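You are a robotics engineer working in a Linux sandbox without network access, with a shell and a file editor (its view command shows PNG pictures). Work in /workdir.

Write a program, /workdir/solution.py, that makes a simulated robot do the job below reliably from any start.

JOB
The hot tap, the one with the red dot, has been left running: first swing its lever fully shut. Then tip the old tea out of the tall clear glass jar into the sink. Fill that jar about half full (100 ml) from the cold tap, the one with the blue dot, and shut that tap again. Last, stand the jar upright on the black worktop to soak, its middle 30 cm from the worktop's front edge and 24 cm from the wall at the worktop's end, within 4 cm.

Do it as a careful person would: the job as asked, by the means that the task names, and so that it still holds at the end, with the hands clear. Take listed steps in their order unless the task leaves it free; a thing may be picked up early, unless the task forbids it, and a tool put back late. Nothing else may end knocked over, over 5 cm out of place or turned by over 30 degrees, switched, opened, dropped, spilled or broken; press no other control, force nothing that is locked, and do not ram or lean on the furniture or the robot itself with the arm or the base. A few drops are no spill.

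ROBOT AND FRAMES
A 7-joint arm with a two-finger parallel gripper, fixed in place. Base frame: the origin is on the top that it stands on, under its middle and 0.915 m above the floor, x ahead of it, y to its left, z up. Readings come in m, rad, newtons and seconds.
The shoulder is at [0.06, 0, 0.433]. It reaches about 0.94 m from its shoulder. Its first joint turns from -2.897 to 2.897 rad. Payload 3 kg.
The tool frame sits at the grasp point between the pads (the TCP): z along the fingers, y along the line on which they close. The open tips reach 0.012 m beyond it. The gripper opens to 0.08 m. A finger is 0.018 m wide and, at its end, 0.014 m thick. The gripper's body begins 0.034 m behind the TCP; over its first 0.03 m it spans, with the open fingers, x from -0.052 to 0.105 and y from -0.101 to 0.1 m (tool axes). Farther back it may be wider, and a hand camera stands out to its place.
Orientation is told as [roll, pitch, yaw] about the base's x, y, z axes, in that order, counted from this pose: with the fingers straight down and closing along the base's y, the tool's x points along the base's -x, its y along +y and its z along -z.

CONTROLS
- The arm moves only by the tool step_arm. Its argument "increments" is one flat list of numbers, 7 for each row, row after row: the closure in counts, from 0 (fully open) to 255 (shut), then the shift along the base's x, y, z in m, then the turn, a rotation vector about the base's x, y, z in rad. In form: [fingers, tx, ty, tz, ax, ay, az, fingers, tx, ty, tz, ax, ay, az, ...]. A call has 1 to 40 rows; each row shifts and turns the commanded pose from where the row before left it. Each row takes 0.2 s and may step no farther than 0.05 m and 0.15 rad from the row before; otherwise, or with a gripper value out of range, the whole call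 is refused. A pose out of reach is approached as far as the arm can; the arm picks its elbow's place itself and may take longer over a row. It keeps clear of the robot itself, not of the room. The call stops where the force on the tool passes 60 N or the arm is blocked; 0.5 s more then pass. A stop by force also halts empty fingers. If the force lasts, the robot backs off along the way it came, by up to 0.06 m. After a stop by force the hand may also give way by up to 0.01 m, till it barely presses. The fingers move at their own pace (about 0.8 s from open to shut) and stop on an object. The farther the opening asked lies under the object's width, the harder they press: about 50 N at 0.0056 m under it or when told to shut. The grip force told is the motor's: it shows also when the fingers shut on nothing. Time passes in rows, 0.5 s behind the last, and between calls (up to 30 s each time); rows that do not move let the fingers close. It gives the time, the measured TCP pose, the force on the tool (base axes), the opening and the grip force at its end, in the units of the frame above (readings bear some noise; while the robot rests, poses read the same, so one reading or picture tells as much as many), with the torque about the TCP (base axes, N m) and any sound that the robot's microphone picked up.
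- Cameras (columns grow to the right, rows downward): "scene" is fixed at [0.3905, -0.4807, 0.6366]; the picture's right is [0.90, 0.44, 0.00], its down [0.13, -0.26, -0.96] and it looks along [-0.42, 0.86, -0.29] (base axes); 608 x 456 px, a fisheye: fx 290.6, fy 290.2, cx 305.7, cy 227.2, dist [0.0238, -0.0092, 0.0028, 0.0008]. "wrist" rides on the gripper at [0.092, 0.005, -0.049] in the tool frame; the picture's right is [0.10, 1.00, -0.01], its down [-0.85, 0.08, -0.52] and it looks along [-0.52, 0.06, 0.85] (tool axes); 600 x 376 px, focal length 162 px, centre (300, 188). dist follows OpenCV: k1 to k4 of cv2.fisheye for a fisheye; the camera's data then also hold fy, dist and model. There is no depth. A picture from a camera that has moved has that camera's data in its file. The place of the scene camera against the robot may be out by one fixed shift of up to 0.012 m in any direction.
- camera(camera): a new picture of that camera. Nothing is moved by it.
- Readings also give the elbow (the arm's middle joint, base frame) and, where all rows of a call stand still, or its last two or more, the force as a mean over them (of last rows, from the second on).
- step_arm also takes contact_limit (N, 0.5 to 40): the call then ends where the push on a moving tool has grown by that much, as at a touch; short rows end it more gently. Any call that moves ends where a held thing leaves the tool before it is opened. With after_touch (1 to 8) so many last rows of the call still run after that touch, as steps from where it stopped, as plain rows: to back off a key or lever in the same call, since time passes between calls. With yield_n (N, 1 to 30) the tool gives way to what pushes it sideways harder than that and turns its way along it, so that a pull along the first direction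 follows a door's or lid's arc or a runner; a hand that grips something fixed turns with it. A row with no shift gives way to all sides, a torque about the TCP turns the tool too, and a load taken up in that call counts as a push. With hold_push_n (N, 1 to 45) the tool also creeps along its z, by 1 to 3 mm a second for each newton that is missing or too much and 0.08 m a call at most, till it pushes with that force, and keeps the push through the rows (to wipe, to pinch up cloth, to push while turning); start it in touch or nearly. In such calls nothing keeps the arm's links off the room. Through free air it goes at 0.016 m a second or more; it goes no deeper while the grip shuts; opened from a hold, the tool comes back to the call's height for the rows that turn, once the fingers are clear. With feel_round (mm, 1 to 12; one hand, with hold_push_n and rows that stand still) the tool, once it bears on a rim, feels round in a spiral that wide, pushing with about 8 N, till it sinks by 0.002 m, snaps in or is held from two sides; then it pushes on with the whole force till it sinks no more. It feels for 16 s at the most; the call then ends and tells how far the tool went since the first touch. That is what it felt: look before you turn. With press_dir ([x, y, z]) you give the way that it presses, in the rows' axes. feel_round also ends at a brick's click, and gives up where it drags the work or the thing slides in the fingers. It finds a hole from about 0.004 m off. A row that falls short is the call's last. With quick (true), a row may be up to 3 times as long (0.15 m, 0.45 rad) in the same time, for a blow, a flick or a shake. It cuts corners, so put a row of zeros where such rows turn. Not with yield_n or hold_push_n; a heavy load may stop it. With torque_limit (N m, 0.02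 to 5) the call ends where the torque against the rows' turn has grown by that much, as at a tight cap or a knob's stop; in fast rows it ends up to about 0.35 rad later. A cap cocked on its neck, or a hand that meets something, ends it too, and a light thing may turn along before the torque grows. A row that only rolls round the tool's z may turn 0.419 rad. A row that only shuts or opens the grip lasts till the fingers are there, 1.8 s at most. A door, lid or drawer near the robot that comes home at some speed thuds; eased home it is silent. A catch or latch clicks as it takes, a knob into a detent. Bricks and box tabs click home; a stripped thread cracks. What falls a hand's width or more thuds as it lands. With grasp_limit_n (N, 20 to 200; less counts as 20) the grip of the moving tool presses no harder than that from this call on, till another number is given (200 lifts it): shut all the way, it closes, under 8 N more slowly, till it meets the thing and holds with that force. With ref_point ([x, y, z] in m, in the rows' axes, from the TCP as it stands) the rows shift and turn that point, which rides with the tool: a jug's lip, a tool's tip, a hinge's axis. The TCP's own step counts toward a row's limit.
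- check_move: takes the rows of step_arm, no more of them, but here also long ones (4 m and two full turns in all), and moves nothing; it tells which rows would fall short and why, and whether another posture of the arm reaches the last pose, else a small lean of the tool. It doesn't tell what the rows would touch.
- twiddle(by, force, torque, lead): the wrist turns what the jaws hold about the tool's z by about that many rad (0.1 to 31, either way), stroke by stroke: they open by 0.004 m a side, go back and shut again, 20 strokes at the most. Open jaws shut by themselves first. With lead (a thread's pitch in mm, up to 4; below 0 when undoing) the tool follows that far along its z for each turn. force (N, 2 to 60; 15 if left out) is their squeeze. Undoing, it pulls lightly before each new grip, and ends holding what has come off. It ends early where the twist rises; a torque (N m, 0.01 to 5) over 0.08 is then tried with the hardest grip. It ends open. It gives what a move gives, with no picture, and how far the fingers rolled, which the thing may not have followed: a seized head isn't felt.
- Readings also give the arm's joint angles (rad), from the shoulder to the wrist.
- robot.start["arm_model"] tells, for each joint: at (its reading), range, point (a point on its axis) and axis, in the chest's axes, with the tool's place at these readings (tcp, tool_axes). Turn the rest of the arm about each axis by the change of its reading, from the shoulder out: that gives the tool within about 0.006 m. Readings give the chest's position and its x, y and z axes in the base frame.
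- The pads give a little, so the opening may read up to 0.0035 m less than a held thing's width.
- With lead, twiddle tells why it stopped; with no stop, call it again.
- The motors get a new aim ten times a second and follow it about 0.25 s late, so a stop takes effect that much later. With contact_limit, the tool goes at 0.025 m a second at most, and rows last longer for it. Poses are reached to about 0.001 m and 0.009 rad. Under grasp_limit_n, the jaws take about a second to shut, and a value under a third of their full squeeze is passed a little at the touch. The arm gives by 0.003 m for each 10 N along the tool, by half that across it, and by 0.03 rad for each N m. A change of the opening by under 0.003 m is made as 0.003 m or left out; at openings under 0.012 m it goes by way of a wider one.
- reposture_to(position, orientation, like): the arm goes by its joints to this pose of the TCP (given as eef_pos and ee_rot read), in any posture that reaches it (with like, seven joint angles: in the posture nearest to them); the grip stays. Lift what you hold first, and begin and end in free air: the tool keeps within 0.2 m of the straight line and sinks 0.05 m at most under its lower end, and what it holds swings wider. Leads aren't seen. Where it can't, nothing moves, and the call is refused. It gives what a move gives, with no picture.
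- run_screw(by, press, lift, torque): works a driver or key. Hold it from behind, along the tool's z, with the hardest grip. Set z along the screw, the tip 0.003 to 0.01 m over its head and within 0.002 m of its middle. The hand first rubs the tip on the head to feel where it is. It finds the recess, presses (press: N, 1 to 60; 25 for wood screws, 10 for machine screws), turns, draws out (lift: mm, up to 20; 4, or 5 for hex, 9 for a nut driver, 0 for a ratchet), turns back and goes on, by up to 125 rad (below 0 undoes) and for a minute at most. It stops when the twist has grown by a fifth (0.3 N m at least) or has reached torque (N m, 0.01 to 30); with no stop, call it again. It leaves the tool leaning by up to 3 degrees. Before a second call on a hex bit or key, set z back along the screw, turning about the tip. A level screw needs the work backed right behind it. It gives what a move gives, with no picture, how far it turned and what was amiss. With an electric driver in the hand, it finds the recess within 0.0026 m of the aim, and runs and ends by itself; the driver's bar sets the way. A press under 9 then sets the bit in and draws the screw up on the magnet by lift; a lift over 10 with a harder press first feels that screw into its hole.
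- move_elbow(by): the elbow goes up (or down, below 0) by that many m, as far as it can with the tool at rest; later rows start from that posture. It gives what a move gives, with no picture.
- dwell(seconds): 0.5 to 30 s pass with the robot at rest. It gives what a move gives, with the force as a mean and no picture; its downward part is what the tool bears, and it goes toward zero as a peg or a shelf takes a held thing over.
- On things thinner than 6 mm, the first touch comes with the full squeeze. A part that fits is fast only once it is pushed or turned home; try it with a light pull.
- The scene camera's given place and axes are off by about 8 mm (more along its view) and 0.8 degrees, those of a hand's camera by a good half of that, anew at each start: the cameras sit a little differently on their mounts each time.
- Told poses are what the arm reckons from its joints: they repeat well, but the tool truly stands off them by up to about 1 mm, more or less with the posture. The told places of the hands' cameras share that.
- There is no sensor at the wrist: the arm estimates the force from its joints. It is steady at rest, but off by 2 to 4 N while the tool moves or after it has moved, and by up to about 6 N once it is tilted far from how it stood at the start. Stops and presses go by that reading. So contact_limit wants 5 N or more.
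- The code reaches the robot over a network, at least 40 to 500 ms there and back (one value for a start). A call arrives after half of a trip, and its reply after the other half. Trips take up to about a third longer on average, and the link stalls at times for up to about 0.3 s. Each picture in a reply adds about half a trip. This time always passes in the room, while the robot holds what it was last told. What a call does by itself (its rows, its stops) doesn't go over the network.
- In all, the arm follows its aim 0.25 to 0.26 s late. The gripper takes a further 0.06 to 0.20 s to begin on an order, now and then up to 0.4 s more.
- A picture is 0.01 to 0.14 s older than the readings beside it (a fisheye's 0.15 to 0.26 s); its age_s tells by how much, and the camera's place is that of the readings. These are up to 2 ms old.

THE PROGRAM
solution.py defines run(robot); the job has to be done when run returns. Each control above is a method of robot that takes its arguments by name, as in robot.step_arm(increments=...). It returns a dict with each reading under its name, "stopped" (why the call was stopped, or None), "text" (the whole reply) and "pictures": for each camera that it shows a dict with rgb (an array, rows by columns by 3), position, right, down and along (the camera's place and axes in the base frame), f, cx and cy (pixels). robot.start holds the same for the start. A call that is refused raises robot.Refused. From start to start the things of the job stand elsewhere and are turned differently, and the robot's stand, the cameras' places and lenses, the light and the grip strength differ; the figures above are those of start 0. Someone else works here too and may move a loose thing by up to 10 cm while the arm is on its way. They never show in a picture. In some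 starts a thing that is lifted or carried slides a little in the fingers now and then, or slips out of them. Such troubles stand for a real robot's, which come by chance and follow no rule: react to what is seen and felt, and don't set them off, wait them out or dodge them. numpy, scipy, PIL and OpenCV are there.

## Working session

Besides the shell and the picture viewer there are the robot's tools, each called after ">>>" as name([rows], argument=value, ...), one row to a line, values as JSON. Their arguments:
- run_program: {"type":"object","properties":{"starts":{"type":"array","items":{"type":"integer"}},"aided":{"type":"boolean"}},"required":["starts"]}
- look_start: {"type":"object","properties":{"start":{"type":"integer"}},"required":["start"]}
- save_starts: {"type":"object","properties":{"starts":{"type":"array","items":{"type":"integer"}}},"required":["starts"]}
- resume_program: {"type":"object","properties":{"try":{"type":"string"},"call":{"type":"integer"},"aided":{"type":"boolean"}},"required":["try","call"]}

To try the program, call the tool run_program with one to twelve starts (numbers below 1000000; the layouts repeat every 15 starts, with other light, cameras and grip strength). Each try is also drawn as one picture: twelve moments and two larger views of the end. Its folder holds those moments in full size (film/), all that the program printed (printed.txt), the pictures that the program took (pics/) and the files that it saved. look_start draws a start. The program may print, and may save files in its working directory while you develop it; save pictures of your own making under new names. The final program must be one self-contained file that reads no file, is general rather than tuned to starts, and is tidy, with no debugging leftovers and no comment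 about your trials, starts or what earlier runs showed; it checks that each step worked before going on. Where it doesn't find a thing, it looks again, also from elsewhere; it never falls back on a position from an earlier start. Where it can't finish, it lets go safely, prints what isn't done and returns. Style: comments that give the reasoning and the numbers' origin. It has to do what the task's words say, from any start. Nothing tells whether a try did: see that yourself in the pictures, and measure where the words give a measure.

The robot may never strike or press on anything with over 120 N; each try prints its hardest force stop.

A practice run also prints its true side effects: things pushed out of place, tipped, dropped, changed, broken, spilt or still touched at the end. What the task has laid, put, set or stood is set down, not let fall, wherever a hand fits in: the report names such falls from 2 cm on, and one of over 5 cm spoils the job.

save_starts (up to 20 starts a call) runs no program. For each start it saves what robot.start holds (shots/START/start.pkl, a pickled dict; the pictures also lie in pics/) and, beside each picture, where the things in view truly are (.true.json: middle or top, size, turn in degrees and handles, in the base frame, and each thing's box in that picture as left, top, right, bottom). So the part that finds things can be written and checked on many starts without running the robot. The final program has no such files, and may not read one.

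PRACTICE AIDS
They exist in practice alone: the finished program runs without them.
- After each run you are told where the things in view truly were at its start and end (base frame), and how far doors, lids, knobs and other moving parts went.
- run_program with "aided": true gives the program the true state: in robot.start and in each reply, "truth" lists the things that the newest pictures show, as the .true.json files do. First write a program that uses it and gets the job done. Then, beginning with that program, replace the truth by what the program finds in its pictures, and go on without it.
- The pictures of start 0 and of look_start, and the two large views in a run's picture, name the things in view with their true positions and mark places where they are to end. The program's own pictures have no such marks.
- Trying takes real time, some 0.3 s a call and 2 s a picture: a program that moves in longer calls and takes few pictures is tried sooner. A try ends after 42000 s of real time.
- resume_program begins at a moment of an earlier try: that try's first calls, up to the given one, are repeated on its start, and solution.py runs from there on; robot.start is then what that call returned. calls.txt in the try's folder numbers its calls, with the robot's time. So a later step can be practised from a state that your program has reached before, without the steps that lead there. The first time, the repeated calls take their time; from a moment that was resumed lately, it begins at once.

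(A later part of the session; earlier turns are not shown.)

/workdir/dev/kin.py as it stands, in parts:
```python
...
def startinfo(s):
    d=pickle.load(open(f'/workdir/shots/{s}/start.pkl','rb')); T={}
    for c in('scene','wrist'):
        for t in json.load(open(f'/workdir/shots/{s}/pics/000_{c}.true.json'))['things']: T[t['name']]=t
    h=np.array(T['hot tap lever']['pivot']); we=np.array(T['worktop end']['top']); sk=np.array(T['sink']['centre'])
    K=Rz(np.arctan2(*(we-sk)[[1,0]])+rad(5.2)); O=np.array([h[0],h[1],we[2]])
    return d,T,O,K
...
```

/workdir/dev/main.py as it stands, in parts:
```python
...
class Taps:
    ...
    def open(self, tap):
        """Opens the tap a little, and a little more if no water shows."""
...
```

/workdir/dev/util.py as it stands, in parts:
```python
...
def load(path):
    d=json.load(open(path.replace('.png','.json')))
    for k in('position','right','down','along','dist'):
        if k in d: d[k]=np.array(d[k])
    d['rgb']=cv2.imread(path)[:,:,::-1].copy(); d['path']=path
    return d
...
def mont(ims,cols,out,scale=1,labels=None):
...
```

>>> run_program(starts=[180,181,182,183,184,185,186,187,188,189,190,191])

```text
start 180: the program ran to its end; ended at 249 s after 140 calls; force stops 0; side effects: none; picture: runs/016_start180/film.png
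truly, at the start (base frame, m): hot tap lever middle [0.296, 0.265, 0.137], turned to 40.0 degrees (shut 0.0, open 90.0); small glass jar middle [0.819, 0.109, 0.052], turned -133.0 degrees; sink middle [0.165, 0.075, -0.082], turned -84.0 degrees; worktop end top [0.827, 0.085, -0.005], turned -84.0 degrees; bottle brush middle [0.138, 0.321, 0.018], turned 6.0 degrees; hand soap pump middle [0.449, 0.348, 0.185], slid to -0.0 (shut 0.0, open 0.013); cold tap lever middle [0.47, 0.278, 0.137], turned to 0.0 degrees (shut 0.0, open 90.0); hand soap bottle middle [0.452, 0.354, 0.078], turned -24.0 degrees; pink dosing cup middle [0.532, 0.296, 0.024], turned -96.0 degrees
truly, at the end (base frame, m): hot tap lever middle [0.29, 0.262, 0.137], turned to -0.0 degrees (shut 0.0, open 90.0); small glass jar middle [0.777, 0.165, 0.052], turned -130.0 degrees; sink middle [0.165, 0.075, -0.082], turned -84.0 degrees; worktop end top [0.827, 0.085, -0.005], turned -84.0 degrees; cold tap lever middle [0.47, 0.278, 0.137], turned to -0.0 degrees (shut 0.0, open 90.0); hand soap pump middle [0.449, 0.348, 0.185], slid to -0.0 (shut 0.0, open 0.013); pink dosing cup middle [0.532, 0.296, 0.024], turned -96.0 degrees; hand soap bottle middle [0.452, 0.354, 0.078], turned -24.0 degrees; sink plug middle [0.508, 0.028, -0.141], turned -47.0 degrees; bottle brush middle [0.138, 0.321, 0.018], turned 6.0 degrees; glass ramekin middle [0.689, 0.343, 0.014], turned -72.0 degrees
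truly, parts that move: hot tap lever turns from 0 (shut) to 90 (open) degrees: 40 at the start, -0 to 40 on the way, -0 at the end; hand soap pump slides from 0 (shut) to 13 (open) mm: -0 at the start, -0 to -0 on the way, -0 at the end; cold tap lever turns from 0 (shut) to 90 (open) degrees: 0 at the start, 0 to 12.4 on the way, -0 at the end
Done: both taps are shut, and the jar stands in its place with about 106 ml.

start 181: the program ran to its end; ended at 272 s after 160 calls; force stops 0; side effects: none; picture: runs/016_start181/film.png
truly, at the start (base frame, m): hot tap lever middle [0.05, 0.381, 0.132], turned to 40.0 degrees (shut 0.0, open 90.0); small glass jar middle [0.504, 0.56, 0.047], turned 101.0 degrees; sink middle [0.075, 0.151, -0.086], turned -43.0 degrees; worktop end top [0.571, 0.592, -0.01], turned -43.0 degrees; hand soap pump middle [0.113, 0.544, 0.181], slid to -0.0 (shut 0.0, open 0.013); cold tap lever middle [0.174, 0.504, 0.132], turned to 0.0 degrees (shut 0.0, open 90.0); hand soap bottle middle [0.11, 0.551, 0.073], turned 17.0 degrees; pink dosing cup middle [0.215, 0.557, 0.019], turned -58.0 degrees; sink window sash middle [0.032, 0.672, 0.665], turned to 0.0 degrees (shut 0.0, open 60.0)
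truly, at the end (base frame, m): hot tap lever middle [0.048, 0.376, 0.132], turned to -0.0 degrees (shut 0.0, open 90.0); small glass jar middle [0.486, 0.625, 0.047], turned 114.0 degrees; sink middle [0.075, 0.151, -0.086], turned -43.0 degrees; worktop end top [0.571, 0.592, -0.01], turned -43.0 degrees; cold tap lever middle [0.174, 0.504, 0.132], turned to -0.0 degrees (shut 0.0, open 90.0); hand soap pump middle [0.113, 0.544, 0.181], slid to -0.0 (shut 0.0, open 0.013); pink dosing cup middle [0.215, 0.557, 0.019], turned -58.0 degrees; hand soap bottle middle [0.11, 0.551, 0.073], turned 17.0 degrees; sink plug middle [0.38, 0.325, -0.146], turned -82.0 degrees; bottle brush middle [-0.113, 0.314, 0.014], turned 47.0 degrees; glass ramekin middle [0.297, 0.698, 0.01], turned -51.0 degrees
truly, parts that move: hot tap lever turns from 0 (shut) to 90 (open) degrees: 40 at the start, -0 to 40 on the way, -0 at the end; hand soap pump slides from 0 (shut) to 13 (open) mm: -0 at the start, -0 to -0 on the way, -0 at the end; cold tap lever turns from 0 (shut) to 90 (open) degrees: 0 at the start, 0 to 11.5 on the way, -0 at the end; sink window sash turns from 0 (shut) to 60 (open) degrees: 0 at the start, 0 to 0 on the way, 0 at the end
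Done: both taps are shut, and the jar stands in its place with about 101 ml.

start 182: the program ran to its end; ended at 262 s after 139 calls; force stops 0; side effects: none; picture: runs/016_start182/film.png
truly, at the start (base frame, m): hot tap lever middle [0.127, 0.397, 0.134], turned to 40.0 degrees (shut 0.0, open 90.0); small glass jar middle [0.771, 0.483, 0.049], turned 70.0 degrees; sink middle [0.119, 0.166, -0.085], turned -52.0 degrees; worktop end top [0.673, 0.53, -0.008], turned -52.0 degrees; hand soap pump middle [0.213, 0.55, 0.183], slid to -0.0 (shut 0.0, open 0.013); cold tap lever middle [0.268, 0.501, 0.134], turned to 0.0 degrees (shut 0.0, open 90.0); hand soap bottle middle [0.211, 0.556, 0.075], turned 9.0 degrees; bottle brush middle [-0.044, 0.354, 0.015], turned 38.0 degrees; pink dosing cup middle [0.366, 0.579, 0.021], turned -56.0 degrees
truly, at the end (base frame, m): hot tap lever middle [0.124, 0.392, 0.134], turned to -0.0 degrees (shut 0.0, open 90.0); small glass jar middle [0.587, 0.573, 0.049], turned 82.0 degrees; sink middle [0.119, 0.166, -0.085], turned -52.0 degrees; worktop end top [0.673, 0.53, -0.008], turned -52.0 degrees; cold tap lever middle [0.268, 0.501, 0.134], turned to -0.0 degrees (shut 0.0, open 90.0); hand soap pump middle [0.213, 0.55, 0.183], slid to -0.0 (shut 0.0, open 0.013); hand soap bottle middle [0.211, 0.556, 0.075], turned 9.0 degrees; pink dosing cup middle [0.366, 0.579, 0.021], turned -56.0 degrees; sink plug middle [0.439, 0.298, -0.144], turned -16.0 degrees; bottle brush middle [-0.044, 0.354, 0.015], turned 38.0 degrees; glass ramekin middle [0.416, 0.695, 0.012], turned -55.0 degrees
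truly, parts that move: hot tap lever turns from 0 (shut) to 90 (open) degrees: 40 at the start, -0 to 40 on the way, -0 at the end; hand soap pump slides from 0 (shut) to 13 (open) mm: -0 at the start, -0 to -0 on the way, -0 at the end; cold tap lever turns from 0 (shut) to 90 (open) degrees: 0 at the start, 0 to 12.4 on the way, -0 at the end
Done: both taps are shut, and the jar stands in its place with about 101 ml.

start 183: the program ran to its end; ended at 271 s after 151 calls; force stops 0; side effects: none; picture: runs/016_start183/film.png
truly, at the start (base frame, m): hot tap lever middle [0.072, 0.412, 0.128], turned to 40.0 degrees (shut 0.0, open 90.0); small glass jar middle [0.629, 0.535, 0.043], turned 158.0 degrees; sink middle [0.109, 0.183, -0.091], turned -40.0 degrees; worktop end top [0.582, 0.648, -0.014], turned -40.0 degrees; hand soap pump middle [0.126, 0.578, 0.176], slid to -0.0 (shut 0.0, open 0.013); cold tap lever middle [0.19, 0.541, 0.128], turned to 0.0 degrees (shut 0.0, open 90.0); hand soap bottle middle [0.124, 0.584, 0.068], turned 20.0 degrees; sink window sash middle [0.04, 0.701, 0.661], turned to 0.0 degrees (shut 0.0, open 60.0); pink dosing cup middle [0.296, 0.615, 0.015], turned -23.0 degrees; bottle brush middle [-0.087, 0.336, 0.009], turned 50.0 degrees
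truly, at the end (base frame, m): hot tap lever middle [0.07, 0.406, 0.128], turned to -0.0 degrees (shut 0.0, open 90.0); small glass jar middle [0.487, 0.669, 0.043], turned 162.0 degrees; sink middle [0.109, 0.183, -0.091], turned -40.0 degrees; worktop end top [0.582, 0.648, -0.014], turned -40.0 degrees; cold tap lever middle [0.19, 0.541, 0.128], turned to -0.0 degrees (shut 0.0, open 90.0); hand soap pump middle [0.126, 0.578, 0.176], slid to -0.0 (shut 0.0, open 0.013); pink dosing cup middle [0.296, 0.615, 0.015], turned -23.0 degrees; hand soap bottle middle [0.124, 0.584, 0.068], turned 20.0 degrees; sink plug middle [0.43, 0.421, -0.15], turned -87.0 degrees; bottle brush middle [-0.087, 0.336, 0.009], turned 50.0 degrees; glass ramekin middle [0.297, 0.76, 0.005], turned -99.0 degrees
truly, parts that move: hot tap lever turns from 0 (shut) to 90 (open) degrees: 40 at the start, -0 to 40 on the way, -0 at the end; hand soap pump slides from 0 (shut) to 13 (open) mm: -0 at the start, -0 to -0 on the way, -0 at the end; cold tap lever turns from 0 (shut) to 90 (open) degrees: 0 at the start, 0 to 12.4 on the way, -0 at the end; sink window sash turns from 0 (shut) to 60 (open) degrees: 0 at the start, 0 to 0 on the way, 0 at the end
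Done: both taps are shut, and the jar stands in its place with about 98 ml.

start 184: the program ran to its end; ended at 327 s after 169 calls; force stops 0; side effects: none; picture: runs/016_start184/film.png
truly, at the start (base frame, m): hot tap lever middle [0.084, 0.428, 0.136], turned to 40.0 degrees (shut 0.0, open 90.0); small glass jar middle [0.463, 0.664, 0.051], turned -49.0 degrees; sink middle [0.12, 0.2, -0.083], turned -40.0 degrees; worktop end top [0.593, 0.664, -0.007], turned -40.0 degrees; hand soap pump middle [0.138, 0.594, 0.184], slid to -0.0 (shut 0.0, open 0.013); cold tap lever middle [0.201, 0.557, 0.136], turned to 0.0 degrees (shut 0.0, open 90.0); bottle brush middle [-0.076, 0.353, 0.017], turned 50.0 degrees; hand soap bottle middle [0.135, 0.6, 0.076], turned 20.0 degrees
truly, at the end (base frame, m): hot tap lever middle [0.082, 0.423, 0.136], turned to -0.0 degrees (shut 0.0, open 90.0); small glass jar middle [0.5, 0.688, 0.051], turned -66.0 degrees; sink middle [0.12, 0.2, -0.083], turned -40.0 degrees; worktop end top [0.593, 0.664, -0.007], turned -40.0 degrees; cold tap lever middle [0.201, 0.557, 0.136], turned to -0.0 degrees (shut 0.0, open 90.0); hand soap pump middle [0.138, 0.594, 0.184], slid to -0.0 (shut 0.0, open 0.013); pink dosing cup middle [0.282, 0.628, 0.023], turned -37.0 degrees; hand soap bottle middle [0.135, 0.6, 0.076], turned 20.0 degrees; sink plug middle [0.383, 0.407, -0.143], turned -7.0 degrees; bottle brush middle [-0.076, 0.353, 0.017], turned 50.0 degrees; glass ramekin middle [0.304, 0.773, 0.013], turned -55.0 degrees
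truly, parts that move: hot tap lever turns from 0 (shut) to 90 (open) degrees: 40 at the start, -0 to 40 on the way, -0 at the end; hand soap pump slides from 0 (shut) to 13 (open) mm: -0 at the start, -0 to -0 on the way, -0 at the end; cold tap lever turns from 0 (shut) to 90 (open) degrees: 0 at the start, 0 to 10.8 on the way, -0 at the end
Done: both taps are shut, and the jar stands in its place with about 90 ml.

start 185: the program ran to its end; ended at 224 s after 141 calls; force stops 0; side effects: none; picture: runs/016_start185/film.png
truly, at the start (base frame, m): hot tap lever middle [0.323, 0.263, 0.131], turned to 40.0 degrees (shut 0.0, open 90.0); small glass jar middle [0.753, 0.117, 0.046], turned -118.0 degrees; sink middle [0.185, 0.078, -0.088], turned -86.0 degrees; worktop end top [0.848, 0.065, -0.012], turned -86.0 degrees
truly, at the end (base frame, m): hot tap lever middle [0.317, 0.261, 0.131], turned to -0.0 degrees (shut 0.0, open 90.0); small glass jar middle [0.801, 0.148, 0.046], turned -115.0 degrees; sink middle [0.185, 0.078, -0.088], turned -86.0 degrees; worktop end top [0.848, 0.065, -0.012], turned -86.0 degrees; cold tap lever middle [0.497, 0.27, 0.131], turned to -0.0 degrees (shut 0.0, open 90.0); hand soap pump middle [0.479, 0.341, 0.179], slid to -0.0 (shut 0.0, open 0.013); pink dosing cup middle [0.602, 0.277, 0.018], turned -55.0 degrees; hand soap bottle middle [0.482, 0.347, 0.071], turned -26.0 degrees; sink plug middle [0.567, 0.033, -0.148], turned -121.0 degrees; glass ramekin middle [0.728, 0.326, 0.008], turned -106.0 degrees; bottle brush middle [0.144, 0.32, 0.012], turned 4.0 degrees
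truly, parts that move: hot tap lever turns from 0 (shut) to 90 (open) degrees: 40 at the start, -0 to 40 on the way, -0 at the end; cold tap lever turns from 0 (shut) to 90 (open) degrees: 0 at the start, 0 to 11.2 on the way, -0 at the end; hand soap pump slides from 0 (shut) to 13 (open) mm: -0 at the start, -0 to -0 on the way, -0 at the end
Done: both taps are shut, and the jar stands in its place with about 94 ml.

start 186: the program ran to its end; ended at 254 s after 136 calls; force stops 0; side effects: none; picture: runs/016_start186/film.png
truly, at the start (base frame, m): hot tap lever middle [0.284, 0.219, 0.133], turned to 40.0 degrees (shut 0.0, open 90.0); small glass jar middle [0.702, -0.049, 0.048], turned -149.0 degrees; sink middle [0.146, 0.034, -0.086], turned -86.0 degrees; worktop end top [0.809, 0.021, -0.009], turned -86.0 degrees; cold tap lever middle [0.458, 0.226, 0.133], turned to 0.0 degrees (shut 0.0, open 90.0); hand soap pump middle [0.44, 0.297, 0.182], slid to -0.0 (shut 0.0, open 0.013); pink dosing cup middle [0.596, 0.203, 0.02], turned -136.0 degrees; hand soap bottle middle [0.442, 0.303, 0.074], turned -26.0 degrees; glass ramekin middle [0.691, 0.304, 0.011], turned -131.0 degrees; glass ramekin middle [0.772, 0.274, 0.011], turned -79.0 degrees
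truly, at the end (base frame, m): hot tap lever middle [0.278, 0.217, 0.133], turned to -0.0 degrees (shut 0.0, open 90.0); small glass jar middle [0.762, 0.102, 0.048], turned -137.0 degrees; sink middle [0.146, 0.034, -0.086], turned -86.0 degrees; worktop end top [0.809, 0.021, -0.009], turned -86.0 degrees; cold tap lever middle [0.458, 0.226, 0.133], turned to -0.0 degrees (shut 0.0, open 90.0); hand soap pump middle [0.44, 0.297, 0.182], slid to -0.0 (shut 0.0, open 0.013); pink dosing cup middle [0.596, 0.203, 0.02], turned -136.0 degrees; hand soap bottle middle [0.442, 0.303, 0.074], turned -26.0 degrees; sink plug middle [0.462, -0.005, -0.145], turned -138.0 degrees; bottle brush middle [0.144, 0.278, 0.014], turned 4.0 degrees; glass ramekin middle [0.691, 0.304, 0.011], turned -131.0 degrees
truly, parts that move: hot tap lever turns from 0 (shut) to 90 (open) degrees: 40 at the start, -0 to 40 on the way, -0 at the end; cold tap lever turns from 0 (shut) to 90 (open) degrees: 0 at the start, 0 to 11.9 on the way, -0 at the end; hand soap pump slides from 0 (shut) to 13 (open) mm: -0 at the start, -0 to -0 on the way, -0 at the end
Done: both taps are shut, and the jar stands in its place with about 93 ml.

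start 187: the program ran to its end; ended at 312 s after 175 calls; force stops 0; side effects: none; picture: runs/016_start187/film.png
truly, at the start (base frame, m): hot tap lever middle [0.391, 0.168, 0.132], turned to 40.0 degrees (shut 0.0, open 90.0); small glass jar middle [0.769, -0.013, 0.047], turned 44.0 degrees; sink middle [0.228, 0.005, -0.086], turned -94.0 degrees; worktop end top [0.881, -0.106, -0.01], turned -94.0 degrees; cold tap lever middle [0.565, 0.149, 0.132], turned to 0.0 degrees (shut 0.0, open 90.0); hand soap pump middle [0.557, 0.221, 0.181], slid to -0.0 (shut 0.0, open 0.013); hand soap bottle middle [0.561, 0.227, 0.073], turned -34.0 degrees; pink dosing cup middle [0.686, 0.13, 0.019], turned -50.0 degrees; bottle brush middle [0.236, 0.253, 0.014], turned -4.0 degrees
truly, at the end (base frame, m): hot tap lever middle [0.385, 0.166, 0.132], turned to -0.0 degrees (shut 0.0, open 90.0); small glass jar middle [0.842, -0.016, 0.047], turned 39.0 degrees; sink middle [0.228, 0.005, -0.086], turned -94.0 degrees; worktop end top [0.881, -0.106, -0.01], turned -94.0 degrees; cold tap lever middle [0.565, 0.149, 0.132], turned to -0.0 degrees (shut 0.0, open 90.0); hand soap pump middle [0.557, 0.221, 0.181], slid to -0.0 (shut 0.0, open 0.013); hand soap bottle middle [0.561, 0.227, 0.073], turned -34.0 degrees; pink dosing cup middle [0.686, 0.13, 0.019], turned -50.0 degrees; sink plug middle [0.566, -0.099, -0.146], turned -72.0 degrees; bottle brush middle [0.236, 0.253, 0.014], turned -4.0 degrees; glass ramekin middle [0.798, 0.177, 0.01], turned -153.0 degrees
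truly, parts that move: hot tap lever turns from 0 (shut) to 90 (open) degrees: 40 at the start, -0 to 40 on the way, -0 at the end; cold tap lever turns from 0 (shut) to 90 (open) degrees: 0 at the start, 0 to 12.7 on the way, -0 at the end; hand soap pump slides from 0 (shut) to 13 (open) mm: -0 at the start, -0 to -0 on the way, -0 at the end
Done: both taps are shut, and the jar stands in its place with about 102 ml.

start 188: the program ran to its end; ended at 233 s after 140 calls; force stops 0; side effects: none; picture: runs/016_start188/film.png
truly, at the start (base frame, m): hot tap lever middle [0.458, 0.187, 0.13], turned to 40.0 degrees (shut 0.0, open 90.0); small glass jar middle [0.844, -0.227, 0.045], turned -18.0 degrees; sink middle [0.297, 0.021, -0.089], turned -93.0 degrees; worktop end top [0.952, -0.078, -0.012], turned -93.0 degrees
truly, at the end (base frame, m): hot tap lever middle [0.452, 0.185, 0.13], turned to -0.0 degrees (shut 0.0, open 90.0); small glass jar middle [0.918, 0.011, 0.045], turned -8.0 degrees; sink middle [0.297, 0.021, -0.089], turned -93.0 degrees; worktop end top [0.952, -0.078, -0.012], turned -93.0 degrees; cold tap lever middle [0.632, 0.171, 0.13], turned to -0.0 degrees (shut 0.0, open 90.0); hand soap pump middle [0.623, 0.243, 0.179], slid to -0.0 (shut 0.0, open 0.013); hand soap bottle middle [0.626, 0.249, 0.071], turned -33.0 degrees; pink dosing cup middle [0.752, 0.18, 0.017], turned -107.0 degrees; sink plug middle [0.647, -0.071, -0.148], turned -83.0 degrees; bottle brush middle [0.302, 0.269, 0.011], turned -3.0 degrees; glass ramekin middle [0.863, 0.201, 0.008], turned -59.0 degrees
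truly, parts that move: hot tap lever turns from 0 (shut) to 90 (open) degrees: 40 at the start, -0 to 40 on the way, -0 at the end; cold tap lever turns from 0 (shut) to 90 (open) degrees: 0 at the start, 0 to 12.1 on the way, -0 at the end; hand soap pump slides from 0 (shut) to 13 (open) mm: -0 at the start, -0 to -0 on the way, -0 at the end
Done: both taps are shut, and the jar stands in its place with about 102 ml.

start 189: the program ran to its end; ended at 262 s after 152 calls; force stops 0; side effects: none; picture: runs/016_start189/film.png
truly, at the start (base frame, m): hot tap lever middle [0.39, 0.169, 0.129], turned to 40.0 degrees (shut 0.0, open 90.0); small glass jar middle [0.798, 0.02, 0.044], turned 85.0 degrees; sink middle [0.222, 0.01, -0.09], turned -96.0 degrees; worktop end top [0.873, -0.117, -0.013], turned -96.0 degrees
truly, at the end (base frame, m): hot tap lever middle [0.384, 0.167, 0.129], turned to -0.0 degrees (shut 0.0, open 90.0); small glass jar middle [0.841, -0.026, 0.044], turned 78.0 degrees; sink middle [0.222, 0.01, -0.09], turned -96.0 degrees; worktop end top [0.873, -0.117, -0.013], turned -96.0 degrees; cold tap lever middle [0.563, 0.145, 0.129], turned to -0.0 degrees (shut 0.0, open 90.0); hand soap pump middle [0.557, 0.218, 0.177], slid to -0.0 (shut 0.0, open 0.013); pink dosing cup middle [0.628, 0.132, 0.016], turned -69.0 degrees; hand soap bottle middle [0.561, 0.224, 0.07], turned -36.0 degrees; sink plug middle [0.564, -0.084, -0.149], turned -84.0 degrees; bottle brush middle [0.238, 0.258, 0.01], turned -6.0 degrees; glass ramekin middle [0.794, 0.168, 0.007], turned -126.0 degrees
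truly, parts that move: hot tap lever turns from 0 (shut) to 90 (open) degrees: 40 at the start, -0 to 40 on the way, -0 at the end; cold tap lever turns from 0 (shut) to 90 (open) degrees: 0 at the start, 0 to 11.6 on the way, -0 at the end; hand soap pump slides from 0 (shut) to 13 (open) mm: -0 at the start, -0 to -0 on the way, -0 at the end
Done: both taps are shut, and the jar stands in its place with about 102 ml.

start 190: the program ran to its end; ended at 219 s after 139 calls; force stops 0; side effects: none; picture: runs/016_start190/film.png
truly, at the start (base frame, m): hot tap lever middle [0.109, 0.407, 0.134], turned to 40.0 degrees (shut 0.0, open 90.0); small glass jar middle [0.509, 0.537, 0.049], turned 70.0 degrees; sink middle [0.107, 0.176, -0.085], turned -50.0 degrees; worktop end top [0.65, 0.556, -0.008], turned -50.0 degrees; hand soap pump middle [0.19, 0.562, 0.183], slid to -0.0 (shut 0.0, open 0.013); cold tap lever middle [0.246, 0.515, 0.134], turned to 0.0 degrees (shut 0.0, open 90.0); hand soap bottle middle [0.188, 0.569, 0.075], turned 10.0 degrees; pink dosing cup middle [0.277, 0.562, 0.021], turned -91.0 degrees; bottle brush middle [-0.061, 0.359, 0.015], turned 40.0 degrees; sink window sash middle [0.125, 0.698, 0.667], turned to 0.0 degrees (shut 0.0, open 60.0)
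truly, at the end (base frame, m): hot tap lever middle [0.106, 0.402, 0.134], turned to -0.0 degrees (shut 0.0, open 90.0); small glass jar middle [0.561, 0.594, 0.049], turned 70.0 degrees; sink middle [0.107, 0.176, -0.085], turned -50.0 degrees; worktop end top [0.65, 0.556, -0.008], turned -50.0 degrees; cold tap lever middle [0.246, 0.515, 0.134], turned to -0.0 degrees (shut 0.0, open 90.0); hand soap pump middle [0.19, 0.562, 0.183], slid to -0.0 (shut 0.0, open 0.013); pink dosing cup middle [0.277, 0.562, 0.021], turned -91.0 degrees; hand soap bottle middle [0.188, 0.569, 0.075], turned 10.0 degrees; sink plug middle [0.43, 0.371, -0.144], turned -3.0 degrees; bottle brush middle [-0.061, 0.359, 0.015], turned 40.0 degrees; glass ramekin middle [0.382, 0.703, 0.012], turned -30.0 degrees
truly, parts that move: hot tap lever turns from 0 (shut) to 90 (open) degrees: 40 at the start, -0 to 40 on the way, -0 at the end; hand soap pump slides from 0 (shut) to 13 (open) mm: -0 at the start, -0 to -0 on the way, -0 at the end; cold tap lever turns from 0 (shut) to 90 (open) degrees: 0 at the start, 0 to 13.4 on the way, -0 at the end; sink window sash turns from 0 (shut) to 60 (open) degrees: 0 at the start, 0 to 0 on the way, 0 at the end
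Done: both taps are shut, and the jar stands in its place with about 100 ml.

start 191: the program ran to its end; ended at 231 s after 140 calls; force stops 0; side effects: none; picture: runs/016_start191/film.png
truly, at the start (base frame, m): hot tap lever middle [0.046, 0.428, 0.13], turned to 40.0 degrees (shut 0.0, open 90.0); small glass jar middle [0.617, 0.552, 0.046], turned -128.0 degrees; sink middle [0.09, 0.201, -0.088], turned -38.0 degrees; worktop end top [0.547, 0.682, -0.012], turned -38.0 degrees
truly, at the end (base frame, m): hot tap lever middle [0.044, 0.423, 0.13], turned to -0.0 degrees (shut 0.0, open 90.0); small glass jar middle [0.454, 0.708, 0.045], turned -123.0 degrees; sink middle [0.09, 0.201, -0.088], turned -38.0 degrees; worktop end top [0.547, 0.682, -0.012], turned -38.0 degrees; cold tap lever middle [0.159, 0.561, 0.13], turned to -0.0 degrees (shut 0.0, open 90.0); hand soap pump middle [0.094, 0.596, 0.179], slid to -0.0 (shut 0.0, open 0.013); hand soap bottle middle [0.091, 0.602, 0.071], turned 22.0 degrees; pink dosing cup middle [0.235, 0.674, 0.017], turned -31.0 degrees; sink plug middle [0.365, 0.447, -0.148], turned -84.0 degrees; bottle brush middle [-0.111, 0.347, 0.012], turned 52.0 degrees; glass ramekin middle [0.256, 0.78, 0.008], turned -2.0 degrees
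truly, parts that move: hot tap lever turns from 0 (shut) to 90 (open) degrees: 40 at the start, -0 to 40 on the way, -0 at the end; cold tap lever turns from 0 (shut) to 90 (open) degrees: 0 at the start, 0 to 11.9 on the way, -0 at the end; hand soap pump slides from 0 (shut) to 13 (open) mm: -0 at the start, -0 to -0 on the way, -0 at the end
Done: both taps are shut, and the jar stands in its place with about 102 ml.
```

```bash
cd /workdir && cmp dev/main.py solution.py && echo "clean file in place"; sed -n 38,46p runs/016_start181/calls.txt | cut -c1-200; ls runs/016_start181/pics | head -8; cat runs/016_start181/pics/*_wrist.json | head -c 600
```

```text
clean file in place
38 61.8 s camera
39 65.1 s step_arm
40 65.3 s camera
41 66.7 s step_arm
42 68.8 s step_arm
43 70.5 s step_arm
44 70.7 s camera
45 71.1 s check_move
46 73.3 s step_arm
000_scene.json
000_scene.png
000_wrist.json
000_wrist.png
005_wrist.json
005_wrist.png
007_wrist.json
007_wrist.png
{"position": [0.1545, 0.4173, 0.4531], "right": [-0.0661, 0.9951, -0.073], "down": [0.8667, 0.0935, 0.4899], "along": [0.4944, -0.0309, -0.8687], "f": 141.0, "cx": 300.0, "cy": 188.0, "age_s": 0.026}{"position": [0.195, 0.3264, 0.3808], "right": [0.6126, 0.7904, -0.0039], "down": [0.7614, -0.5915, -0.2654], "along": [-0.2121, 0.1595, -0.9641], "f": 141.0, "cx": 300.0, "cy": 188.0, "age_s": 0.045}{"position": [0.2991, 0.4367, 0.3804], "right": [0.6154, 0.7882, -0.0087], "down": [0.7587, -0.5954, -0.2645], "along": [-0.2137, 0.1562, -0.9643], "f": 141.0, "cx": 300.0, "cy": 188.0, "age_s": 0.044}
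```

```bash
cd /workdir/dev && cat > seq.py <<'E'
import glob,json,sys,numpy as np,kin
for name in sys.argv[1:]:
    s=int(name.split('start')[1]); _,T,O,K=kin.startinfo(s%15); o=[]
    for p in sorted(glob.glob(f'/workdir/runs/{name}/pics/*_wrist.json'))[12:]:
        c=K.T@(np.array(json.load(open(p))['position'])-O); o.append('%s:%.0f,%.0f,%.0f'%(p.split('/')[-1][:3],*(100*c)))
    print(s,*o)
E
python seq.py 016_start180 016_start181 016_start183 016_start184 016_start187 016_start189; cat > last.py <<'E'
import glob,sys,cv2,numpy as np,util
ims=[];lab=[]
for d in sorted(glob.glob(f'/workdir/runs/{sys.argv[1]}_*')):
    im=cv2.imread(sorted(glob.glob(d+'/pics/*_wrist.png'))[-2])[130:376,180:420,::-1].astype(float)
    ims.append((255*(im/np.percentile(im,97)).clip(0,1)).astype(np.uint8).copy()); lab.append(d[-3:])
util.mont(ims,6,'b.png',1,lab)
E
python last.py 016
```

```text
180 042:43,-27,32 045:43,-27,25 047:43,-27,19 050:47,-24,17 055:48,-24,20 058:39,-33,20 062:13,-24,17 067:13,-24,17 070:39,-33,20 074:39,-33,17 078:34,-35,32 088:13,-22,24 092:33,-36,31 094:33,-36,24 097:33,-35,19 099:38,-33,17 104:39,-33,20 107:13,-24,18 109:14,-19,13 122:13,-24,17 126:39,-33,20 129:39,-33,17 133:35,-35,32 143:13,-23,24 147:33,-36,32 149:33,-35,24 151:34,-35,19 153:38,-33,17 158:39,-33,20 161:45,-18,20 165:45,-18,17 168:41,-21,32
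181 042:36,-27,32 045:37,-27,25 047:37,-26,19 050:41,-24,18 055:42,-23,21 058:39,-33,21 062:13,-24,17 067:13,-24,17 070:39,-33,20 075:39,-33,18 078:35,-35,33 088:13,-23,24 092:33,-36,32 094:33,-35,25 097:34,-35,19 099:39,-33,17 104:39,-33,21 107:13,-24,17 109:14,-19,13 122:13,-24,18 126:39,-33,20 130:39,-33,18 133:35,-35,33 144:13,-23,24 147:33,-36,32 149:33,-36,25 152:34,-35,19 154:39,-33,17 158:39,-33,21 159:39,-33,21 163:39,-33,21 166:35,-36,33 169:33,-36,32 171:34,-36,25 174:34,-36,19 176:39,-34,18 180:40,-34,21 183:46,-18,21 187:46,-18,18 190:41,-21,33
183 042:37,-39,32 045:37,-39,25 047:37,-39,19 050:42,-37,18 055:43,-36,21 058:39,-33,21 062:13,-24,18 067:13,-24,18 070:39,-33,21 075:39,-33,18 078:34,-35,33 088:13,-22,24 092:33,-36,32 094:33,-36,25 097:33,-35,19 099:33,-35,33 102:41,-37,32 105:41,-37,25 107:42,-37,19 109:46,-35,18 114:47,-35,20 117:39,-33,21 121:13,-24,18 123:14,-19,13 135:13,-24,17 138:39,-33,20 142:39,-33,18 145:35,-35,33 156:13,-23,24 159:33,-35,32 161:33,-36,25 163:34,-35,19 166:38,-33,18 170:39,-33,21 173:44,-17,20 177:44,-17,18 180:40,-20,33
184 043:36,-21,32 046:37,-21,25 048:37,-21,19 051:41,-17,17 056:41,-17,20 059:39,-33,20 063:13,-24,17 068:13,-24,17 071:39,-33,20 076:39,-33,17 079:35,-35,32 089:13,-23,24 093:33,-36,32 095:33,-35,25 098:34,-35,19 100:38,-34,18 105:39,-33,20 108:13,-24,17 110:14,-19,13 121:13,-24,17 125:40,-33,20 128:40,-33,17 132:35,-35,32 135:33,-36,32 137:34,-35,25 140:34,-35,19 142:39,-33,17 146:40,-33,20 150:13,-24,17 152:14,-19,13 156:13,-24,17 160:39,-33,20 163:39,-33,17 166:35,-35,32 177:13,-23,24 180:33,-36,32 182:33,-36,25 185:34,-35,19 187:39,-33,17 191:40,-33,20 194:45,-17,20 198:45,-17,17 201:41,-20,32
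187 041:34,-23,31 044:34,-23,24 046:34,-23,19 049:38,-19,17 054:38,-18,20 057:39,-33,20 061:14,-24,17 066:14,-24,17 069:39,-33,20 073:39,-33,17 077:35,-35,32 087:13,-23,24 091:34,-35,31 093:34,-35,24 096:34,-35,19 098:39,-33,17 103:40,-33,20 106:14,-24,17 108:14,-19,12 123:14,-24,17 126:40,-33,20 130:40,-33,17 133:35,-35,32 136:33,-36,31 139:34,-35,24 141:34,-35,18 143:39,-33,17 148:40,-33,20 151:14,-24,17 155:14,-24,17 157:14,-19,12 163:14,-24,17 166:40,-33,20 169:40,-33,17 173:35,-35,32 183:13,-23,24 186:33,-35,31 188:34,-35,24 191:34,-35,18 193:39,-33,17 197:40,-33,20 200:45,-18,20 204:45,-18,17 207:42,-21,32
189 042:35,-17,32 045:35,-17,25 047:35,-17,19 050:39,-14,17 055:40,-13,20 058:39,-33,20 062:13,-24,17 067:13,-24,17 070:39,-33,20 074:39,-33,17 078:34,-35,32 088:13,-23,24 091:33,-35,31 094:33,-35,24 096:34,-35,19 098:34,-35,32 102:35,-31,32 104:36,-31,25 107:36,-31,19 109:40,-28,17 114:41,-28,20 117:39,-33,20 120:13,-24,17 123:13,-20,13 135:13,-24,17 139:39,-33,20 142:39,-33,17 145:34,-35,32 156:12,-23,24 159:33,-35,32 161:33,-35,24 164:34,-35,19 166:38,-33,17 170:39,-33,20 173:44,-17,20 177:44,-17,17 180:40,-20,32
```

View /workdir/dev/b.png

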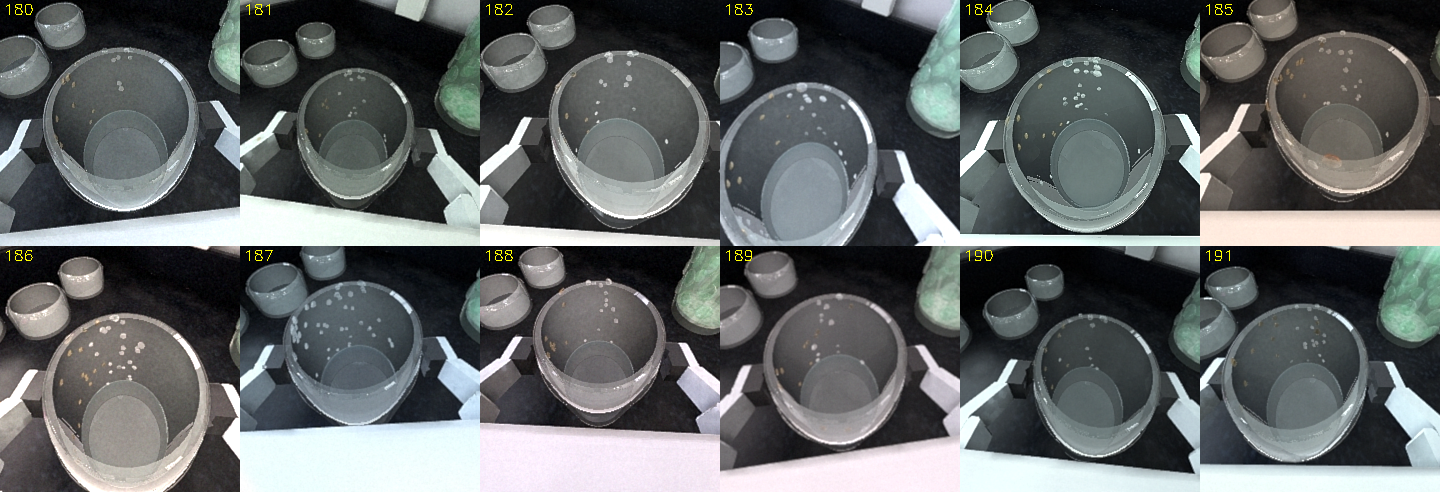

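```bash
cd /workdir/dev; python - <<'E'
import cv2,util
L=[(181,154),(181,158),(181,163),(183,94),(183,97),(183,99),(189,94),(189,96),(189,98)]
util.mont([cv2.imread(f'/workdir/runs/016_start{s}/pics/{n:03d}_wrist.png')[100:,100:500,::-1].copy() for s,n in L],3,'a.png',1,[f'{s}/{n}' for s,n in L])
E
```

```text
(no output)
```

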